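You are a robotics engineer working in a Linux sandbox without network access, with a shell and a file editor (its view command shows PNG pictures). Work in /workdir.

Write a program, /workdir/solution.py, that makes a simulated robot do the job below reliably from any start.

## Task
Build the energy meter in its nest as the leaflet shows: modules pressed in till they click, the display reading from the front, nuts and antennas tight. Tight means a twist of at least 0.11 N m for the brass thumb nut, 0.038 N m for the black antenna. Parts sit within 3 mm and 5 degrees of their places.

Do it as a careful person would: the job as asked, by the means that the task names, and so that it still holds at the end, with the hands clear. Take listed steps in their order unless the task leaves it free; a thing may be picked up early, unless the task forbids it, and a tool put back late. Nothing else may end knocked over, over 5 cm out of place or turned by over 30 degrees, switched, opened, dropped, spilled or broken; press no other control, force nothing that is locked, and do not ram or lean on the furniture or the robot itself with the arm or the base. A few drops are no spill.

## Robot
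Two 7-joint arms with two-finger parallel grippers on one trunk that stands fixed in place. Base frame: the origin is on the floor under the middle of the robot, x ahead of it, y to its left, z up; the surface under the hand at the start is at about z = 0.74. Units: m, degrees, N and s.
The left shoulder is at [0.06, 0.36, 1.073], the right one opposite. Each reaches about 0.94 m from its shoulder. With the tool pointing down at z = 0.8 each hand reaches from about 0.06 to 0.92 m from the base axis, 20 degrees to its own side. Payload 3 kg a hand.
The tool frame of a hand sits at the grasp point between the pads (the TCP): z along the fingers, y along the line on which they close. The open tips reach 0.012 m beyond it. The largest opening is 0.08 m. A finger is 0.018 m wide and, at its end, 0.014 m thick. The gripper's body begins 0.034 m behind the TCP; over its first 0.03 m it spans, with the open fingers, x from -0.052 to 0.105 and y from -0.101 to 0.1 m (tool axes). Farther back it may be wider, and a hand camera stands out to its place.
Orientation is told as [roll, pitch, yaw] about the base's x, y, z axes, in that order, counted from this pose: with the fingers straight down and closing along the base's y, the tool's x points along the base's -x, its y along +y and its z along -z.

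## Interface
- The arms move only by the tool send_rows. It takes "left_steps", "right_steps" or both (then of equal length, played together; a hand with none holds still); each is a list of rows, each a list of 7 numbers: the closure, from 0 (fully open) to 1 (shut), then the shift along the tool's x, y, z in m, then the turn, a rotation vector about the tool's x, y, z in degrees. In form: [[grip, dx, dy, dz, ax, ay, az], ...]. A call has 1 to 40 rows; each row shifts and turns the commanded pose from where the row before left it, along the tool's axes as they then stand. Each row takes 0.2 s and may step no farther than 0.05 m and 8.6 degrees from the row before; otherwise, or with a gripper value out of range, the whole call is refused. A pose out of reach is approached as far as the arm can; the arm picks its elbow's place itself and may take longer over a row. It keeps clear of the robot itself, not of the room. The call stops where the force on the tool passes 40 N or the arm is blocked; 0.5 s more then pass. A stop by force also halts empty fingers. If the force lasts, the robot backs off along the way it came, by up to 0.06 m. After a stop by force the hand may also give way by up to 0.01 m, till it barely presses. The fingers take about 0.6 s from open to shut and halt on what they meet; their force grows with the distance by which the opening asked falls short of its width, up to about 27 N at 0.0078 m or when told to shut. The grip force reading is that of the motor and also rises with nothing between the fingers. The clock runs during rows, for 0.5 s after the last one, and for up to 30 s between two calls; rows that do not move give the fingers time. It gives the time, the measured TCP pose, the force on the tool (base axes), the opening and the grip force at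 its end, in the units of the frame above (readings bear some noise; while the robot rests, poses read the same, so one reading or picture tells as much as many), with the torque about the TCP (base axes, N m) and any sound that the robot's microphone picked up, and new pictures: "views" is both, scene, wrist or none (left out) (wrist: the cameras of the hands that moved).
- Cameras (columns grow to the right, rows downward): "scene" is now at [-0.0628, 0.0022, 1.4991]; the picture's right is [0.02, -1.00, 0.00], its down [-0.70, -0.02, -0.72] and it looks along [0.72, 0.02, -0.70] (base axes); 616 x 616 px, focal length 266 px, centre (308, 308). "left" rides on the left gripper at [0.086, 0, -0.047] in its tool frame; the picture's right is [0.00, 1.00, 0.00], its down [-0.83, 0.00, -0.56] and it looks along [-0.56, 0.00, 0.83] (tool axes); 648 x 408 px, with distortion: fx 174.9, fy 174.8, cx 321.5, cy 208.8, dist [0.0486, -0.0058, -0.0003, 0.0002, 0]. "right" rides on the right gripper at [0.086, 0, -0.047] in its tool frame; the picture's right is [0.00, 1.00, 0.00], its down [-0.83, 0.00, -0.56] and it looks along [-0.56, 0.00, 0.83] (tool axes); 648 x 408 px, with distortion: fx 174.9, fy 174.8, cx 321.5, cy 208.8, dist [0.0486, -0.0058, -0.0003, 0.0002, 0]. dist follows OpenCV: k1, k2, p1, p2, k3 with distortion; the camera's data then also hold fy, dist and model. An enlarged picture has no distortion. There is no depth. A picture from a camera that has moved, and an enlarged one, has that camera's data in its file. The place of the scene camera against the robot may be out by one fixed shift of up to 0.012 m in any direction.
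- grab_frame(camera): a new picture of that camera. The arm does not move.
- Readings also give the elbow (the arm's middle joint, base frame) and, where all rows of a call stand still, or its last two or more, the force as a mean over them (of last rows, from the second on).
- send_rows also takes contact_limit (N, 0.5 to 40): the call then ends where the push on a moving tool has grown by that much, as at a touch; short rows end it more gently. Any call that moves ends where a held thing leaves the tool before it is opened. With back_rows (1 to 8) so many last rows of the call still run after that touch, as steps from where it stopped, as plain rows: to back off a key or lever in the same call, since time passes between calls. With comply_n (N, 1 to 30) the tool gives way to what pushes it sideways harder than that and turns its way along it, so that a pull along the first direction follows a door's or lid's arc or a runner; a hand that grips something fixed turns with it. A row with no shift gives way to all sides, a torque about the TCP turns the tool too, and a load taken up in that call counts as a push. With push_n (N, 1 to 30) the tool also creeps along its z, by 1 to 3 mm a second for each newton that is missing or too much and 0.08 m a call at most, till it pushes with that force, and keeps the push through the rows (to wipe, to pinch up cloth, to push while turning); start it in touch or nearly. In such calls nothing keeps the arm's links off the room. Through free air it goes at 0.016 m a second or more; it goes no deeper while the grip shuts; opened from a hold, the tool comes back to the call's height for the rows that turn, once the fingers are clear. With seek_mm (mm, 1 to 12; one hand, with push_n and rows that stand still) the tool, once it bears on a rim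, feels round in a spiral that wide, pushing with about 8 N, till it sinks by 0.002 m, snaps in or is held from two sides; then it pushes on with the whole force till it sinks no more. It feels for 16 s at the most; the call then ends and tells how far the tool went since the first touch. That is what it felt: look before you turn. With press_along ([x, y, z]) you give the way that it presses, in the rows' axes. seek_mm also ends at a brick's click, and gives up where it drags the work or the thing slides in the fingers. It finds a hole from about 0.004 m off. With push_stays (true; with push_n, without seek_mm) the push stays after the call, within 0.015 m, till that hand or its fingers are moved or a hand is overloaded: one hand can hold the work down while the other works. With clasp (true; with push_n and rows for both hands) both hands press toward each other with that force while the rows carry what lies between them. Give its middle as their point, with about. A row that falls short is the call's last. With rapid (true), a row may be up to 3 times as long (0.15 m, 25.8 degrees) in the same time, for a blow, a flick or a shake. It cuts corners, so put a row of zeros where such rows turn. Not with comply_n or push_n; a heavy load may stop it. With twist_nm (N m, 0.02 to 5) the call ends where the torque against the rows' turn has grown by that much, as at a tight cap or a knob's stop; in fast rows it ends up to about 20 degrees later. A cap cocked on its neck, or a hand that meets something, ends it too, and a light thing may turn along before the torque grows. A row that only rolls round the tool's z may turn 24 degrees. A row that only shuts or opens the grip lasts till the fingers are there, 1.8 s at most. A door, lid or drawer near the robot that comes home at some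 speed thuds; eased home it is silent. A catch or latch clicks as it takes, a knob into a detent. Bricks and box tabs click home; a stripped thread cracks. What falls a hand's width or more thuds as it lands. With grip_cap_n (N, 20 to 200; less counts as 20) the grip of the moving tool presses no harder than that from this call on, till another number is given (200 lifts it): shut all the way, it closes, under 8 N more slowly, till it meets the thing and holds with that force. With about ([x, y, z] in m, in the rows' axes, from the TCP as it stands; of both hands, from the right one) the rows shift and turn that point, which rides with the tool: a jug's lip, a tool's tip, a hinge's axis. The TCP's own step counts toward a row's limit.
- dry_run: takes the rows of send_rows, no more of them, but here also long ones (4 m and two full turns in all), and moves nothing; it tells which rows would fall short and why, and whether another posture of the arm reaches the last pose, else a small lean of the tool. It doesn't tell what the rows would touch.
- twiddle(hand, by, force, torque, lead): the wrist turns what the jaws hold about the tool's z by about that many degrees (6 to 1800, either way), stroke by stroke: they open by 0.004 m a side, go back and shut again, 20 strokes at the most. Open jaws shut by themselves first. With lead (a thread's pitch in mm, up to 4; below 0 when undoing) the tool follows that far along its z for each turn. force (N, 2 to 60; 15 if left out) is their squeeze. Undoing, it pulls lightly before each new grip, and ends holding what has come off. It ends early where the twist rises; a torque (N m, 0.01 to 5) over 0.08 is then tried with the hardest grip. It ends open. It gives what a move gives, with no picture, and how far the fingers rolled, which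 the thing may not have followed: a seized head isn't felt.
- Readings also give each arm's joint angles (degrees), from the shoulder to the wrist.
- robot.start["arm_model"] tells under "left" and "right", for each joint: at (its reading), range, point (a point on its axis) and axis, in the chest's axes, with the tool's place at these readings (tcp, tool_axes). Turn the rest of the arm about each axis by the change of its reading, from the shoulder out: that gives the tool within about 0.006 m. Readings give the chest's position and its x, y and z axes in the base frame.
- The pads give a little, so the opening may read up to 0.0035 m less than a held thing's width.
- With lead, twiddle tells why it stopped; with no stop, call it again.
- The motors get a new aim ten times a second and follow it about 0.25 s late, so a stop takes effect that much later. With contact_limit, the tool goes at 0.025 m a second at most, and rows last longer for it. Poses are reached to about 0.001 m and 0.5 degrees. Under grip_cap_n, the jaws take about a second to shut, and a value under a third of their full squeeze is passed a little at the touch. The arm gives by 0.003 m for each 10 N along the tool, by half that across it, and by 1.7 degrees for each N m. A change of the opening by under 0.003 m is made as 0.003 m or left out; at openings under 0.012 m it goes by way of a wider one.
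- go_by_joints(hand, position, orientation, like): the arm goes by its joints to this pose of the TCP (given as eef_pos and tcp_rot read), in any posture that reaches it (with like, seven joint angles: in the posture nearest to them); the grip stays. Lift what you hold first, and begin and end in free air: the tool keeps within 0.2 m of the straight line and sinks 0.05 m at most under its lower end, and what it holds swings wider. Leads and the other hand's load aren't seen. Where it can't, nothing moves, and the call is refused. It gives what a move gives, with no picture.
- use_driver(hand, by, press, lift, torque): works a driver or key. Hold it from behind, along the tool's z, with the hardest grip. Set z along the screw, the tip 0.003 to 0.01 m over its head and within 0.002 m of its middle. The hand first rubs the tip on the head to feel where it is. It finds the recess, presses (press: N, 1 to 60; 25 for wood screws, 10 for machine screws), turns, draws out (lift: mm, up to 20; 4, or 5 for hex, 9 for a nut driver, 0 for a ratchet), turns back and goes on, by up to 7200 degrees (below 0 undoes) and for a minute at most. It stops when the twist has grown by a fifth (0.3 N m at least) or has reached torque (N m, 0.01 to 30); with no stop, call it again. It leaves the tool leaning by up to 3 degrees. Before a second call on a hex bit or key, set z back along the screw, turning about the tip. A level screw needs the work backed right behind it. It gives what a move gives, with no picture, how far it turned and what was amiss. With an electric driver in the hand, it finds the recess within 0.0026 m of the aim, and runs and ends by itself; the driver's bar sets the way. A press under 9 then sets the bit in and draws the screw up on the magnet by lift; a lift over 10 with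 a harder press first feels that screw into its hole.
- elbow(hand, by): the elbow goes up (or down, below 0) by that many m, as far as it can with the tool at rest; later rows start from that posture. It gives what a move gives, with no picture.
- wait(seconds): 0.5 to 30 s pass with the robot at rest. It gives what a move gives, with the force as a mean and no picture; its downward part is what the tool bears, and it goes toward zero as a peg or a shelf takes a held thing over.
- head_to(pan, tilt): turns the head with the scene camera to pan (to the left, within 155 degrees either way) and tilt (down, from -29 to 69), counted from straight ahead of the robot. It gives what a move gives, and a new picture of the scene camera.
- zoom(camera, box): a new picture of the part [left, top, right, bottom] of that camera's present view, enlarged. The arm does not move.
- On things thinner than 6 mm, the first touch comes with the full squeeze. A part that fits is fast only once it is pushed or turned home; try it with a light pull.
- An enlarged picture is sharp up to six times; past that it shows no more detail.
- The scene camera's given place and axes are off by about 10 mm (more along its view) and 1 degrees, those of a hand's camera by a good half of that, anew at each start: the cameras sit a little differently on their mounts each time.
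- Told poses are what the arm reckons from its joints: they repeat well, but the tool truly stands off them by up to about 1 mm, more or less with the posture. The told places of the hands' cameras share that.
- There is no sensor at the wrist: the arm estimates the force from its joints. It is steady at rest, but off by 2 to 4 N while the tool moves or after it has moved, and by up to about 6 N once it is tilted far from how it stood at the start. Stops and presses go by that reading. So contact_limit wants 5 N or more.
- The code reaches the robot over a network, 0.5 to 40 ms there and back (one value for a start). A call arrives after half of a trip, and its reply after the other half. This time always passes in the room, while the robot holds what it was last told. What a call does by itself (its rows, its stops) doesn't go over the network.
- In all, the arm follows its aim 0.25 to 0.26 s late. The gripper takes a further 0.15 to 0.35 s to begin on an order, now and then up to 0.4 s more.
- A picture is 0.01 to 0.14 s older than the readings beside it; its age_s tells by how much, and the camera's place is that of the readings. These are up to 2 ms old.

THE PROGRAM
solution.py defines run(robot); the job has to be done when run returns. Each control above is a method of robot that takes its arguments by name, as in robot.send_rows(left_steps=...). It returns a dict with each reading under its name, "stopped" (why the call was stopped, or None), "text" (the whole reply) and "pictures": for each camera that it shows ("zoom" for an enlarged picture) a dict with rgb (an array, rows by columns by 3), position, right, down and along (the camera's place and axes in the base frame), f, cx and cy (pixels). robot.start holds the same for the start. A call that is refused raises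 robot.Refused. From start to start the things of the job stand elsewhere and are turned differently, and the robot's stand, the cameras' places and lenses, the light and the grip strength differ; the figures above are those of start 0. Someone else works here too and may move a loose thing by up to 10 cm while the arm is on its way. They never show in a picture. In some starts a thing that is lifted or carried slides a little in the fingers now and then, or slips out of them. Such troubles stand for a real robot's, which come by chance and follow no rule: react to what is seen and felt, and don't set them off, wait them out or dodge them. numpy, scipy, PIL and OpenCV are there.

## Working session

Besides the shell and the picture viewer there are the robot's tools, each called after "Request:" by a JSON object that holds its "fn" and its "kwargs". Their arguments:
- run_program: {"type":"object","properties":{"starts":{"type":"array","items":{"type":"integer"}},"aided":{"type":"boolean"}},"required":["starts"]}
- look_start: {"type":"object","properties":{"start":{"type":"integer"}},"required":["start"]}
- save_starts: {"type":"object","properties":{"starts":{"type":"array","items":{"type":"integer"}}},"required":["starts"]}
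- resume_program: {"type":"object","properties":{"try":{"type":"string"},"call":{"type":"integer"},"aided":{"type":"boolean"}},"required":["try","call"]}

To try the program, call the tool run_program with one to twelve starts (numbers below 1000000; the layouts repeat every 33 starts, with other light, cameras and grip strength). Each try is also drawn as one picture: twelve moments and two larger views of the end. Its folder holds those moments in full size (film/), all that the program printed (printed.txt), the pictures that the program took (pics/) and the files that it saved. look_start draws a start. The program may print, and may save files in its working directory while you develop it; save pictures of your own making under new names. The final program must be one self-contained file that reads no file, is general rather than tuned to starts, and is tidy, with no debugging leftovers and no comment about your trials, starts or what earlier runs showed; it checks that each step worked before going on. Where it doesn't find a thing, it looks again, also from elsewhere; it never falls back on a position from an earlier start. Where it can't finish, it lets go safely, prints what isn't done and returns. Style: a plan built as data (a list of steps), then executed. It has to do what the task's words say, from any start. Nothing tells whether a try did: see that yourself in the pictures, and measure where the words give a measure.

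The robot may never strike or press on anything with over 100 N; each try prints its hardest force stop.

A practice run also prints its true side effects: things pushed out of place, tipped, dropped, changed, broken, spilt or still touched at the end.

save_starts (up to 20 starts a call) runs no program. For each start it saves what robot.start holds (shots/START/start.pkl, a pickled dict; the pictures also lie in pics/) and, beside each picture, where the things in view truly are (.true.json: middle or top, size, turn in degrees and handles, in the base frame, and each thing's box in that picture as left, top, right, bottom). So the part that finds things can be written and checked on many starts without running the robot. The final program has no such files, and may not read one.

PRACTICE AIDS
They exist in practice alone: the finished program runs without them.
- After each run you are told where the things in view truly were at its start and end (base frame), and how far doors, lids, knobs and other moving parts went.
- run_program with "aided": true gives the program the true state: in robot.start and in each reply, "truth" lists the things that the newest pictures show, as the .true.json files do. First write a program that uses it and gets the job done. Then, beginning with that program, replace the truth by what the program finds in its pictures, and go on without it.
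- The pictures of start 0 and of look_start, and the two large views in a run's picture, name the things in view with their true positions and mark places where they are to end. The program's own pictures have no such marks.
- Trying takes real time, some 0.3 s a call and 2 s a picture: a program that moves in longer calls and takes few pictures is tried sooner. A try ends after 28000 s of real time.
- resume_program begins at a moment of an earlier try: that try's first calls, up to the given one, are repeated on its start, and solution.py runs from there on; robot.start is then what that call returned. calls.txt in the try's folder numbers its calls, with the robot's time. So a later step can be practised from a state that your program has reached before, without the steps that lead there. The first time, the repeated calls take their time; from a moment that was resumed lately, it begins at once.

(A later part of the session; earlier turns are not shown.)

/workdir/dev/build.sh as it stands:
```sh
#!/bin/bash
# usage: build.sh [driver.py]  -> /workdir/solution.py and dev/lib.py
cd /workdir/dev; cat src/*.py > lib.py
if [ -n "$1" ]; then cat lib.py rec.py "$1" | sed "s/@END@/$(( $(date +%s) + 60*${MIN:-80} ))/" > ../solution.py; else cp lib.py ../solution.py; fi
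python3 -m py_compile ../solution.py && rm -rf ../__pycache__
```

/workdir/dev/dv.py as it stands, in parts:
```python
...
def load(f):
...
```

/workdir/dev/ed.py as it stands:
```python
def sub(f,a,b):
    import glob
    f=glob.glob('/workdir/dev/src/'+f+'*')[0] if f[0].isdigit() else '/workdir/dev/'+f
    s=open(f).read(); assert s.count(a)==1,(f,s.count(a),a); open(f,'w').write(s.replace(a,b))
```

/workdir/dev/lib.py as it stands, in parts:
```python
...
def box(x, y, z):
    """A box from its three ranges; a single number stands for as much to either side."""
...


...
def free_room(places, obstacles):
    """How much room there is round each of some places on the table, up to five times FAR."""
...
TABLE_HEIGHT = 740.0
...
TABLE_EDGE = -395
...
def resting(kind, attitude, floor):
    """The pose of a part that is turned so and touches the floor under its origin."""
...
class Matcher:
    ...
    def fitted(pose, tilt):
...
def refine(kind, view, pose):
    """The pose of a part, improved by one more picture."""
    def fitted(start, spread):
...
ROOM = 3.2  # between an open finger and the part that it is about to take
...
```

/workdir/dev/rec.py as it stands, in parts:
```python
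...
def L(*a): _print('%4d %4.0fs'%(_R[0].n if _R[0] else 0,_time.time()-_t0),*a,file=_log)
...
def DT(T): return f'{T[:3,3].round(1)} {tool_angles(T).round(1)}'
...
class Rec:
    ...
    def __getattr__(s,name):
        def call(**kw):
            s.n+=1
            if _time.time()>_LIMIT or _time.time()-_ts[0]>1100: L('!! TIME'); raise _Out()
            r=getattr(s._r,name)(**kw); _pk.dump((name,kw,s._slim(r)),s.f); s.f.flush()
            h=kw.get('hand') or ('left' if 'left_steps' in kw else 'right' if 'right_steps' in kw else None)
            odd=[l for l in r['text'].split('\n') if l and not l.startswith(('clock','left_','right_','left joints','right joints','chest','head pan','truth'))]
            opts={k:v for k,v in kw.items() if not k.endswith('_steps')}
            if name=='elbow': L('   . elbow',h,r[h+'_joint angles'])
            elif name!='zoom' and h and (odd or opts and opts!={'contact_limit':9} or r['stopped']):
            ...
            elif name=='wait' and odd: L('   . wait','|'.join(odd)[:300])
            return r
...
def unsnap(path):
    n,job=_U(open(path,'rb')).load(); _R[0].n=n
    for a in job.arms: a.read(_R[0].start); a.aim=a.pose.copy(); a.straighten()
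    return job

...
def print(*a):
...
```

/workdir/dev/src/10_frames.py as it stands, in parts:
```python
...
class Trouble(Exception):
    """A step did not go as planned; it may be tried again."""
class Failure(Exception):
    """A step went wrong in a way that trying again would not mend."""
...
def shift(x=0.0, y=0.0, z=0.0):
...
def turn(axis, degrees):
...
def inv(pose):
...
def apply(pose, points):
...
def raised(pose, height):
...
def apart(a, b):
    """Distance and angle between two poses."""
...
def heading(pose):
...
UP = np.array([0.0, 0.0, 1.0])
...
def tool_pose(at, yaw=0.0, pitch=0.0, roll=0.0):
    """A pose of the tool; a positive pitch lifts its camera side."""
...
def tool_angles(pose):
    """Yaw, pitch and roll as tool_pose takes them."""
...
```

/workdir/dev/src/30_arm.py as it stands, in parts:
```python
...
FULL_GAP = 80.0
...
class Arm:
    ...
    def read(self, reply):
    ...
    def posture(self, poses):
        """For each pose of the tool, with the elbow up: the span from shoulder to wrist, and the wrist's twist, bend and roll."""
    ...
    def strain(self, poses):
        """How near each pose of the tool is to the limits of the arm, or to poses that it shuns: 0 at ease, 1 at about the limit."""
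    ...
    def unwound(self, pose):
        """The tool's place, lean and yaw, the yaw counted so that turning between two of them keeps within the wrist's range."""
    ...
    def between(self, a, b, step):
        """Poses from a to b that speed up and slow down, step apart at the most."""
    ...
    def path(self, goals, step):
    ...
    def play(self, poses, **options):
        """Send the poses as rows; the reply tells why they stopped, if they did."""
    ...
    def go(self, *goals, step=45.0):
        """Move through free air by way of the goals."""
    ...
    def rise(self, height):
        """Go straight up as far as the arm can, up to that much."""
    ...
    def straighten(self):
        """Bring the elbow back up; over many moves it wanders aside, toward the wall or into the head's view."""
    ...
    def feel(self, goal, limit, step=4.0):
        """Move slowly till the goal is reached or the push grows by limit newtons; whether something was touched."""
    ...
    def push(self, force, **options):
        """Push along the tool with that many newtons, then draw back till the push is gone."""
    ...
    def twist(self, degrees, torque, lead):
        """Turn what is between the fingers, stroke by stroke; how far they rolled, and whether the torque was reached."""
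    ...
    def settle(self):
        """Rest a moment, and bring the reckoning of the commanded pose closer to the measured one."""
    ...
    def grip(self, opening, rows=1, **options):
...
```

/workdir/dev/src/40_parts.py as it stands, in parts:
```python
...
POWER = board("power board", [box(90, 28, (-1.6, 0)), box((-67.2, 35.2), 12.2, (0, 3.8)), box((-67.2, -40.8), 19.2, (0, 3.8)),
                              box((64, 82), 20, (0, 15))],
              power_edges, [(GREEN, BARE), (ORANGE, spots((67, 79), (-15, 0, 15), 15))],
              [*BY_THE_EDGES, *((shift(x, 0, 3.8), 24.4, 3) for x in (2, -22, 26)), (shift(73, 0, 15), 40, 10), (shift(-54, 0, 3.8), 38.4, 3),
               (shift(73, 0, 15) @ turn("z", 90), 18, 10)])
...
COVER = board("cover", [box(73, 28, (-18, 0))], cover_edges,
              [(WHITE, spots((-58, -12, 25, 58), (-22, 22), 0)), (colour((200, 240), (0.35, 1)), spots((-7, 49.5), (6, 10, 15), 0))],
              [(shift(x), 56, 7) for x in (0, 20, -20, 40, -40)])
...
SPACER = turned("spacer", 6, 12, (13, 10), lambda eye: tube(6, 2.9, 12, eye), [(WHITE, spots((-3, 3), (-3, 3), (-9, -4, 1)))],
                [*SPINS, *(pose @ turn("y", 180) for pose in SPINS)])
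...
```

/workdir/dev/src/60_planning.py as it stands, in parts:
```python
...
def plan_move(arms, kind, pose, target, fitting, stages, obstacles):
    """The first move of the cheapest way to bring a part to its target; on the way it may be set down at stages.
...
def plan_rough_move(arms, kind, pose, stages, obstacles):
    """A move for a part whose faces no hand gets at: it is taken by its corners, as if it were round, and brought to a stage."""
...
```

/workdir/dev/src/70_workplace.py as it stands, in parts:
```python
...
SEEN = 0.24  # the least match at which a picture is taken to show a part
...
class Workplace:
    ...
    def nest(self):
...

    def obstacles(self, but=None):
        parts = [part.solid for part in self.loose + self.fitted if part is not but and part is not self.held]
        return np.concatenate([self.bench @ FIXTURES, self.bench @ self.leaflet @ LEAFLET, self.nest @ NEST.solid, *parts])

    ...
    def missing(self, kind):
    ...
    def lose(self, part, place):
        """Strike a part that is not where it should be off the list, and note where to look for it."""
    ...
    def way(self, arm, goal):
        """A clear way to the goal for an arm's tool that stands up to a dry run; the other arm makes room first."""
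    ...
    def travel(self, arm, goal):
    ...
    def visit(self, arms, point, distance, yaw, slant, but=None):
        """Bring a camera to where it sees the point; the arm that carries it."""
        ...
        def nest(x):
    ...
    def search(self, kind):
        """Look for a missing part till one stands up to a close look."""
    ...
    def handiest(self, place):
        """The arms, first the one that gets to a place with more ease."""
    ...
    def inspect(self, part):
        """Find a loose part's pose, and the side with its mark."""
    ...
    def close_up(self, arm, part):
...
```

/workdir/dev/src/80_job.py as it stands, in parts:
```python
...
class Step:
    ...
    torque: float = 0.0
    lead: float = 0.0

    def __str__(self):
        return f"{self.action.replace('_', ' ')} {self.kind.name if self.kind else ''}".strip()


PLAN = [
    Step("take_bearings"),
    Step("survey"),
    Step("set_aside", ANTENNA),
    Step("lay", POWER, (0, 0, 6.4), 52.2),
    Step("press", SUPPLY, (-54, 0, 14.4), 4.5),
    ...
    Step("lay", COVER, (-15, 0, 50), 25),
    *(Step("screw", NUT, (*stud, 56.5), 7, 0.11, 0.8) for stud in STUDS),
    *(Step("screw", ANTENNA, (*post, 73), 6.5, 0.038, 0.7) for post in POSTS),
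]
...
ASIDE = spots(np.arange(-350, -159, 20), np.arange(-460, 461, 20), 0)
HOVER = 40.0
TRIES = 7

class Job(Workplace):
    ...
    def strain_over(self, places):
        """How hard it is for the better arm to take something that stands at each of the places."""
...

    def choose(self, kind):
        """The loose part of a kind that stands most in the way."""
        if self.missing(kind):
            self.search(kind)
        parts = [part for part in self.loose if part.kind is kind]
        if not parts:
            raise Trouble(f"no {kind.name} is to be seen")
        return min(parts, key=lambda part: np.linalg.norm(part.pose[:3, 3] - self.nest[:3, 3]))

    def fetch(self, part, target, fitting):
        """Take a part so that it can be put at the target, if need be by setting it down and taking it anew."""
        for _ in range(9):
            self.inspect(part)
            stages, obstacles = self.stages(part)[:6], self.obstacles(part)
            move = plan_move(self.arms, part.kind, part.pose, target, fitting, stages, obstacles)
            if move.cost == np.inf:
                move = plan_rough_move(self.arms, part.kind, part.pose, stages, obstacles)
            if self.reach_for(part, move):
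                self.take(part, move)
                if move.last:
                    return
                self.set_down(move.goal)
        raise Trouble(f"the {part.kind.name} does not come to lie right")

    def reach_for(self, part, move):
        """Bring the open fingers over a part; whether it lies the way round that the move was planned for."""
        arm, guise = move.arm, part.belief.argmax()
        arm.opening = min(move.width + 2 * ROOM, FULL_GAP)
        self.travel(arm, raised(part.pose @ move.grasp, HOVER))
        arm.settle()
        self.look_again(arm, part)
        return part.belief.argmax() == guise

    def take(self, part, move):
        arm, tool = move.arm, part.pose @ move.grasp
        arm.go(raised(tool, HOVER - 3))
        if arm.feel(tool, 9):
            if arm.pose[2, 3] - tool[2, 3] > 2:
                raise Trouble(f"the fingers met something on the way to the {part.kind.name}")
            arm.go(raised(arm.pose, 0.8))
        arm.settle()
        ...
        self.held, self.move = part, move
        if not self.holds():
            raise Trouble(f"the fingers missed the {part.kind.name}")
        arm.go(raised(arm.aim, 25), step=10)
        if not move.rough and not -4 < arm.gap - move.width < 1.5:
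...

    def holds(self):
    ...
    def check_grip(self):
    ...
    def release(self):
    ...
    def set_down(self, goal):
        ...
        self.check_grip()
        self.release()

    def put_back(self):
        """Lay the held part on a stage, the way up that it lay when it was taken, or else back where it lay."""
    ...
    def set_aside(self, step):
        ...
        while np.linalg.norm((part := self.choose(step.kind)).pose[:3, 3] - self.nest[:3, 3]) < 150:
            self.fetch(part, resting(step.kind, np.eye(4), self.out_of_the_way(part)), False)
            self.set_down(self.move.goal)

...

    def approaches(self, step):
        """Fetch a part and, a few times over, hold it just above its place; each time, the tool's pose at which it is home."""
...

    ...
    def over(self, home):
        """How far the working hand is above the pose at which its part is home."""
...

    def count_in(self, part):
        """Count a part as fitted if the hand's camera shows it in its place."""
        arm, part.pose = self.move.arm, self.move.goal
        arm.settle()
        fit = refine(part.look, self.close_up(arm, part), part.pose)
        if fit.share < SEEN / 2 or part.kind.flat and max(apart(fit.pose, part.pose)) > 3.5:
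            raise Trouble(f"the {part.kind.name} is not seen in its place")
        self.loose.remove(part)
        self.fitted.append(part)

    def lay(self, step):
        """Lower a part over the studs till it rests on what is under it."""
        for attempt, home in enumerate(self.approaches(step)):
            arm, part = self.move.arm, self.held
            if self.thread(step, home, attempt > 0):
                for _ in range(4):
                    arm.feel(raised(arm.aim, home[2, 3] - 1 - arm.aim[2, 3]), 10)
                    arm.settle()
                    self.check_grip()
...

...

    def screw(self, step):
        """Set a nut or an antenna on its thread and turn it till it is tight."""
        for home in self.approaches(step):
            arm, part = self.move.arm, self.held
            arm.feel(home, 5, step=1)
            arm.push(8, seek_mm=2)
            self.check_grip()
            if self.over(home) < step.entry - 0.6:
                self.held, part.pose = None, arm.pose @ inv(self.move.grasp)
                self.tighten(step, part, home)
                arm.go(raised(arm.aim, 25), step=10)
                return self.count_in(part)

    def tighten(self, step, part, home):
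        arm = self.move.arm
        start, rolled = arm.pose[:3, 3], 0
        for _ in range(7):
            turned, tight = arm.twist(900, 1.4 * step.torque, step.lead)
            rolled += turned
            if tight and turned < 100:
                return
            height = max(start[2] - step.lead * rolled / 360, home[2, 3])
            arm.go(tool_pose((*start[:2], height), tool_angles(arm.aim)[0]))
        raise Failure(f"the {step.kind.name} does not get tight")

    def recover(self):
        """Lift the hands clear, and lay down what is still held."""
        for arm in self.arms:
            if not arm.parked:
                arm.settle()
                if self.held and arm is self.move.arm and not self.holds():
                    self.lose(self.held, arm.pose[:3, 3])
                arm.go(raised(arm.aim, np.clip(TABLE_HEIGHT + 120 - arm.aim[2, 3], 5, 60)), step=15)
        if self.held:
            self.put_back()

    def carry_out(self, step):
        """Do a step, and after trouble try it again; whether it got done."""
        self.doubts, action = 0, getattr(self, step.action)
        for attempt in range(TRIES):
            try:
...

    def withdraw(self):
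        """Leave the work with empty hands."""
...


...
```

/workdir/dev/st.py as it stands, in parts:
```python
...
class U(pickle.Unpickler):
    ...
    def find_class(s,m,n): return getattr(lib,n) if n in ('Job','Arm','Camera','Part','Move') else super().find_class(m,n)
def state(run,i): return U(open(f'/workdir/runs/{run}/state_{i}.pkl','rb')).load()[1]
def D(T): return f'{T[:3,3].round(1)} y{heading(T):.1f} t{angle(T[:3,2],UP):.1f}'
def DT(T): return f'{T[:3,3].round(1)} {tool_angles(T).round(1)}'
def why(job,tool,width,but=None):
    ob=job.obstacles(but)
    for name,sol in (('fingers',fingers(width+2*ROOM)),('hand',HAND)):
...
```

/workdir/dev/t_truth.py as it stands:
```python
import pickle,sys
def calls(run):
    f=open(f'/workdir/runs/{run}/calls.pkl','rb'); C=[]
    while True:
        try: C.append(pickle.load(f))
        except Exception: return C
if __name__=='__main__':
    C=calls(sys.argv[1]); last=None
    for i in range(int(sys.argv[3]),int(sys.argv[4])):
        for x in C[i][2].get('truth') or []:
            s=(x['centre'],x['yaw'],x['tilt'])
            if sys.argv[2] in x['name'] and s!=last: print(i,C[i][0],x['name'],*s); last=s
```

```bash
cd /workdir/dev; cat > /tmp/e.py <<'E'
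from ed import sub
f='/workdir/dev/src/80_job.py'; s=open(f).read()
def rep(a,b,new):
    global s
    i=s.index(a); j=s.index(b,i); s=s[:i]+new+s[j:]
rep('    def choose(','    def reach_for(','''    def choose(self, kind):
        """The loose part of a kind that stands most in the way, unless it is harder to get at than another."""
        if self.missing(kind):
            self.search(kind)
        parts = [part for part in self.loose if part.kind is kind]
        if not parts:
            raise Trouble(f"no {kind.name} is to be seen")
        return min(parts, key=lambda part: (part.setbacks, np.linalg.norm(part.pose[:3, 3] - self.nest[:3, 3])))

    def fetch(self, part, target, fitting):
        """Take a part so that it can be put at the target, if need be by setting it down and taking it anew."""
        for _ in range(9):
            self.inspect(part)
            move = self.next_move(part, target, fitting)
            if move and self.reach_for(part, move):
                self.take(part, move)
                if move.last:
                    return
                self.set_down(move.goal)
        raise Trouble(f"the {part.kind.name} does not come to lie right")

    def next_move(self, part, target, fitting):
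        """The next move of a part toward the target; None where another part had to be put out of the way first."""
        def plan(*but):
            return plan_move(self.arms, part.kind, part.pose, target, fitting, stages, self.obstacles(part, *but))

        def distance(other):
            return min(np.linalg.norm((other.pose - pose)[:3, 3]) for pose in (part.pose, target)) - other.kind.radius

        stages = self.stages(part)[:6]
        if (move := plan()).cost < np.inf:
            return move
        part.setbacks += 1
        for other in sorted((other for other in self.loose if not other.setbacks), key=distance)[:3]:
            if distance(other) < 110 and plan(other).cost < np.inf:
                return self.put_aside(other)
        if move := plan_rough_move(self.arms, part.kind, part.pose, stages, self.obstacles(part)):
            return move
        self.forgive()
        raise Trouble(f"no hand gets at the {part.kind.name}")

''')
s=s.replace('''        arm.opening = min(move.width + 2 * ROOM, FULL_GAP)
        self.travel(''','''        arm.opening = min(move.width + 2 * ROOM, FULL_GAP)
        for pose in (move.goal, part.pose):
            self.way(arm, pose @ move.grasp)
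        self.travel(''')
rep('''        if arm.feel(tool, 9):''','''        arm.settle()
        move.grasp = move''','''        touched = arm.feel(tool, 9)
        if arm.pose[2, 3] - tool[2, 3] > (2 if touched else 4):
            arm.shunned.append(tool)
            raise Trouble(f"the fingers do not get down to the {part.kind.name}")
        if touched:
            arm.go(raised(arm.pose, 0.8))
''')
s=s.replace('''        if not self.holds():
            raise Trouble(f"the fingers missed''','''        if not self.holds():
            arm.shunned.append(tool)
            raise Trouble(f"the fingers missed''')
rep('''            self.fetch(part, resting(step.kind''','    def approaches','''            self.put_aside(part)

    def put_aside(self, part):
        """Bring a part to a free place that is within reach, and far from the stages and from parts of other kinds."""
        places, room = apply(self.bench, ASIDE), max(part.kind.radius + 6, 45)
        others = np.concatenate([[self.bench @ box((-330, 0), 150, 40)], *(other.solid for other in self.loose if other.kind is not part.kind)])
        cost = (900 * np.maximum(self.strain_over(places + 40 * UP) - 0.72, 0) - free_room(places, others) - 0.3 * np.abs(ASIDE[:, 1])
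                + 40 * np.maximum(room - np.minimum(free_room(places, self.obstacles(part)[2:]), ASIDE[:, 0] - TABLE_EDGE), 0))
        self.fetch(part, resting(part.kind, turn("z", heading(part.pose)), places[cost.argmin()]), False)
        self.set_down(self.move.goal)

''')
rep('    def count_in(','    def lay(','''    def count_in(self, part):
        part.pose = self.move.goal
        self.loose.remove(part)
        self.fitted.append(part)

    def check_place(self, part):
        """See that a part lies in its place: from where the hand is, and failing that from other sides."""
        arm, part.pose = self.move.arm, self.move.goal
        arm.settle()
        for yaw in (None, 0, 120):
            if yaw is not None:
                arm = self.visit(self.handiest(part.pose[:3, 3]), part.pose[:3, 3], 130 + part.kind.radius, yaw, 28, part)
            fit = refine(part.look, self.close_up(arm, part), part.pose)
            if fit.share > SEEN / 2 and (max(apart(fit.pose, part.pose)) < 3.5 or not part.kind.flat):
                return
        raise Trouble(f"the {part.kind.name} is not seen in its place")

''')
s=s.replace('''                        self.release()
                        return self.count_in(part)''','''                        self.release()
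                        self.check_place(part)
                        return self.count_in(part)''')
rep('    def screw(','    def withdraw','''    def screw(self, step):
        """Set a nut or an antenna on its thread and turn it till it is tight."""
        for home in self.approaches(step):
            arm, part = self.move.arm, self.held
            arm.feel(home, 5, step=1)
            arm.push(8, seek_mm=2)
            self.check_grip()
            if self.over(home) < step.entry - 0.6:
                self.held, part.pose = None, arm.pose @ inv(self.move.grasp)
                rolled = self.tighten(step, part, home)
                if rolled > 0.6 * 360 * step.turns:
                    arm.rise(25)
                    return self.count_in(part)
                arm.twist(-rolled - 720, 1.4 * step.torque, -step.lead)
                arm.grip(0, rows=3)
                self.held = part

    def tighten(self, step, part, home):
        """Turn a part till it has stood up to its torque twice running; how far the fingers rolled."""
        arm = self.move.arm
        start, rolled, stops = arm.pose[:3, 3], 0, 0
        for _ in range(10):
            seated = stops or rolled > 360 * (step.turns + 1)
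            turned, tight = arm.twist(300 if seated else 900, (1.2 if seated else 1.4) * step.torque, step.lead)
            if arm.gap < self.move.width:
                self.lose(part, start)
                raise Trouble(f"the {part.kind.name} has fallen off its thread")
            rolled, stops = rolled + turned, stops + 1 if tight else 0
            if stops == 2:
                return rolled
            height = max(start[2] - step.lead * rolled / 360, home[2, 3])
            arm.play(arm.path([tool_pose((*start[:2], height), tool_angles(arm.aim)[0])], 10))
        raise Failure(f"the {step.kind.name} does not get tight")

    def recover(self):
        """Lift the hands clear, and lay down what is still held."""
        for arm in self.arms:
            if not arm.parked:
                arm.settle()
                if self.held and arm is self.move.arm and not self.holds():
                    self.lose(self.held, arm.pose[:3, 3])
                arm.rise(np.clip(TABLE_HEIGHT + 120 - arm.aim[2, 3], 5, 60))
        if self.held:
            self.put_back()

    def forgive(self):
        for arm in self.arms:
            arm.shunned.clear()

    def carry_out(self, step):
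        """Do a step, and after trouble try it again; whether it got done."""
        self.forgive()
        for self.attempt in range(TRIES):
            try:
                if self.attempt:
                    self.recover()
                getattr(self, step.action)(*[step] * bool(step.kind))
                return True
            except Exception as trouble:
                print(f"{step}: {trouble}")
                if isinstance(trouble, Failure):
                    break
        return False

''')
s=s.replace("    lead: float = 0.0\n","    lead: float = 0.0\n    turns: float = 0.0\n").replace("7, 0.11, 0.8)","7, 0.11, 0.8, 6)").replace("(*post, 73), 6.5, 0.038, 0.7)","(*post, 74), 5.5, 0.038, 0.7, 3)").replace("TRIES = 7","TRIES = 10")
open(f,'w').write(s)
sub('70','''    def obstacles(self, but=None):
        parts = [part.solid for part in self.loose + self.fitted if part is not but and part is not self.held]''','''    def obstacles(self, *but):
        parts = [part.solid for part in self.loose + self.fitted if part not in (*but, self.held)]''')
sub('rec.py',"    for a in job.arms: a.read(_R[0].start); a.aim=a.pose.copy(); a.straighten()","    for p in job.loose+job.fitted: p.setbacks=0\n    for a in job.arms: a.read(_R[0].start); a.aim=a.pose.copy(); a.shunned=[]; a.straighten()")
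sub('rec.py',"            if name=='elbow':","            if name=='dry_run':\n                if 'short' in r['text']: L('   . dry',r['text'][:230])\n            elif name=='elbow':")
sub('st.py',"def state(run,i): return U(open(f'/workdir/runs/{run}/state_{i}.pkl','rb')).load()[1]","""def state(run,i):
    job=U(open(f'/workdir/runs/{run}/state_{i}.pkl','rb')).load()[1]
    for a in job.arms: a.shunned=[]
    for p in job.loose: p.setbacks=0
    return job""")
E
./p /tmp/e.py; ./build.sh; cat > /tmp/t.py <<'E'
from st import *
def tryit(run,i,kind,step,k=0,pose=None):
    job=state(run,i); part=[p for p in job.loose if p.kind is kind][k]
    if pose is not None: part.pose=pose
    for _ in range(4):
        m=plan_move(job.arms,kind,part.pose,job.nest@shift(*PLAN[step].at),True,job.stages(part)[:6],job.obstacles(part))
        print(run,kind.name,m.arm.name,DT(part.pose@m.grasp),'>',DT(m.goal@m.grasp),m.width,m.last,'%.1f'%m.cost)
        part.pose=m.goal
        if m.last or m.cost==np.inf: break
tryit('022_start4',3,POWER,3,0,shift(604.8,259.9,755.2)@turn('z',-2.3)@turn('x',11.6))
tryit('022_start4',3,POWER,3,0,shift(604.8,259.9,755.2)@turn('z',-2.3)@turn('x',-11.6))
tryit('022_start5',15,COVER,15,0,shift(468.2,238.8,763)@turn('z',38.1)@turn('y',-3.2)@turn('x',-2))
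tryit('022_start6',10,SPACER,10,0,shift(866.3,-263,752.4))
job=state('022_start7',6); a=job.arms[1]
for p in (tool_pose((847,-116,800),-120.6,35),tool_pose((847,-116,800),-120.6,0),tool_pose((837,-110,842),-20,-30)): print(a.unwound(p),a.posture(p[None]).T,a.strain(p[None]))
a=job.arms[0]; P=np.array(a.between(tool_pose((320,-98,817)),tool_pose((326,-87,817),-120.6,-35),20)); print(a.posture(P).round())
print(max(apart(x,y)[1] for x,y in zip(P,P[1:])))
E
./p /tmp/t.py; ./p t_truth.py 022_start8 spacer 590 660 | tail -8
```

```text
022_start4 power board left [582.7 258.2 767.7] [ -2.3   0.  -11.6] > [645.3 112.4 775.8] [-89.9   0.    0. ] 24.4 True 2.2
022_start4 power board left [606.9 262.4 767.7] [-2.3  0.  11.6] > [645.3  88.4 775.8] [-89.9   0.    0. ] 24.4 True 2.2
022_start5 cover left [469.9 240.3 767.9] [37.7  8.8  2. ] > [442.2 158.6 762.6] [-30.  12.  -0.] 56 False 2.9
022_start5 cover right [440.1 159.8 762.8] [150.   0.   0.] > [644.9  54.6 811.8] [89.9  0.   0. ] 56 True 1.2
022_start6 spacer right [ 864.4 -270.2  762.7] [-105.   12.    0.] > [ 497.2 -139.8  762.7] [ 0. 12. -0.] 12.0 False 7.1
022_start6 spacer left [ 489.8 -139.8  763.4] [135.   0.   0.] > [715.9 -10.  786.8] [-90.1   0.    0. ] 12.0 True 1.3
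[ 847.   -116.    800.     30.13  -17.82 -120.6 ] [[ 678.36   46.74   33.19 -144.85]] [0.45]
[ 847.  -116.   800.     0.    -0.   239.4] [[719.     0.    71.03 177.17]] [1.92]
[ 837.   -110.    842.    -10.26  -28.19  -20.  ] [[ 664.95   35.84   32.77 -111.69]] [0.]
[[ 441.  438.  435.  433.  431.  430.  429.  429.  429.  429.  430.  430.  431.  431.  432.  433.  433.  434.  434.  435.  435.  435.]
 [   1.    4.    8.   12.   17.   21.   26.   31.   36.   40.   45.   49.   53.   56.   60.   63.   66.   68.   71.   73.   75.   75.]
 [  26.   25.   23.   23.   22.   21.   21.   21.   21.   21.   21.   22.   23.   24.   25.   26.   27.   28.   30.   31.   32.   32.]
 [-103.  -96.  -86.  -76.  -66.  -56.  -45.  -34.  -24.  -14.   -3.    7.   16.   26.   35.   45.   54.   63.   71.   80.   86.   88.]]
6.278580468935127
658 send_rows cream spacer [0.667, 0.121, 0.776] -66.0 0
658 send_rows cream spacer [0.667, -0.009, 0.776] -122.0 0
658 send_rows cream spacer [0.625, 0.121, 0.776] 97.0 0
658 send_rows cream spacer [0.624, -0.01, 0.776] -114.0 180
659 wait cream spacer [0.667, 0.121, 0.776] -66.0 0
659 wait cream spacer [0.667, -0.009, 0.776] -122.0 0
659 wait cream spacer [0.625, 0.121, 0.776] 97.0 0
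659 wait cream spacer [0.624, -0.01, 0.776] -114.0 180
```

```bash
cd /workdir/dev; grep -h SNAP ../runs/022_start5/log.txt | cut -c1-70; cat /sys/fs/cgroup/memory.max /sys/fs/cgroup/memory.peak 2>/dev/null; free -m; nproc; cat > /tmp/t.py <<'E'
import pickle
print({i:pickle.load(open(f'/workdir/shots/{i}/start.pkl','rb'))['left_eef_pos'] for i in range(20)})
E
python3 /tmp/t.py
```

```text
   0    0s SNAP 0 call 0 rss 103 cpu 1
  41   83s SNAP 1 call 41 rss 489 cpu 8
  49  288s SNAP 2 call 49 rss 489 cpu 63
  92  437s SNAP 3 call 92 rss 489 cpu 65
 121  530s SNAP 4 call 121 rss 730 cpu 72
 146  624s SNAP 5 call 146 rss 730 cpu 74
 218  829s SNAP 6 call 218 rss 730 cpu 82
 294 1012s SNAP 7 call 294 rss 730 cpu 94
 370 1219s SNAP 8 call 370 rss 730 cpu 103
 411 1299s SNAP 9 call 411 rss 730 cpu 106
 436 1358s SNAP 10 call 436 rss 730 cpu 107
 462 1405s SNAP 11 call 462 rss 730 cpu 108
 507 1485s SNAP 12 call 507 rss 730 cpu 114
 537 1555s SNAP 13 call 537 rss 730 cpu 120
 562 1652s SNAP 14 call 562 rss 730 cpu 123
 585 1722s SNAP 15 call 585 rss 730 cpu 125
               total        used        free      shared  buff/cache   available
Mem:            3984         338        3588          13         286        3646
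Swap:              0           0           0
2
{0: [0.6337, 0.217, 1.0838], 1: [0.573, 0.2665, 1.0215], 2: [0.6663, 0.1604, 0.9939], 3: [0.5159, 0.2024, 1.0058], 4: [0.6534, 0.1611, 1.0924], 5: [0.5992, 0.2106, 1.0485], 6: [0.602, 0.1874, 1.0278], 7: [0.4847, 0.2525, 1.0788], 8: [0.4778, 0.0849, 1.0603], 9: [0.5661, 0.2012, 1.0654], 10: [0.5723, 0.1833, 1.023], 11: [0.5516, 0.1627, 1.0421], 12: [0.5715, 0.1259, 1.0097], 13: [0.4815, 0.0575, 1.0299], 14: [0.5508, 0.2697, 1.0926], 15: [0.5257, 0.1451, 1.0743], 16: [0.627, 0.1709, 1.0365], 17: [0.6403, 0.2524, 1.0401], 18: [0.5977, 0.2405, 0.9872], 19: [0.4078, 0.0486, 1.0842]}
```

```bash
cd /workdir/dev; ls; wc -l src/*.py
```

```text
all.sh
ba.py
ba0.pkl
ba2.py
ba_tmp.pkl
base0.py
build.sh
calls.py
d_all.py
d_cal.py
d_collect.py
d_el.py
d_exp.py
d_first.py
d_mix.py
d_reach.py
d_res.py
dv.py
ed.py
ef.py
fq.pkl
geo.py
jn.py
lay.py
lg
lib.py
m1.py
m2.py
m3.py
m4.py
m5.py
m6.py
m7.py
m8.py
mont.py
ov.py
p
rec.py
res.sh
smoke.py
src
st.py
t_aside.py
t_bias.py
t_cal2.py
t_close.py
t_col.py
t_flip.py
t_free.py
t_hold.py
t_j.py
t_loc.py
t_locb.py
t_mark.py
t_mk.py
t_plan.py
t_ref.py
t_survey.py
t_sz.py
t_sz2.py
t_time.py
t_truth.py
t_w.py
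  105 src/10_frames.py
   52 src/15_solids.py
  249 src/20_pictures.py
  273 src/30_arm.py
  171 src/40_parts.py
   64 src/45_bench.py
  242 src/50_finding.py
  172 src/60_planning.py
  267 src/70_workplace.py
  376 src/80_job.py
 1971 total
```

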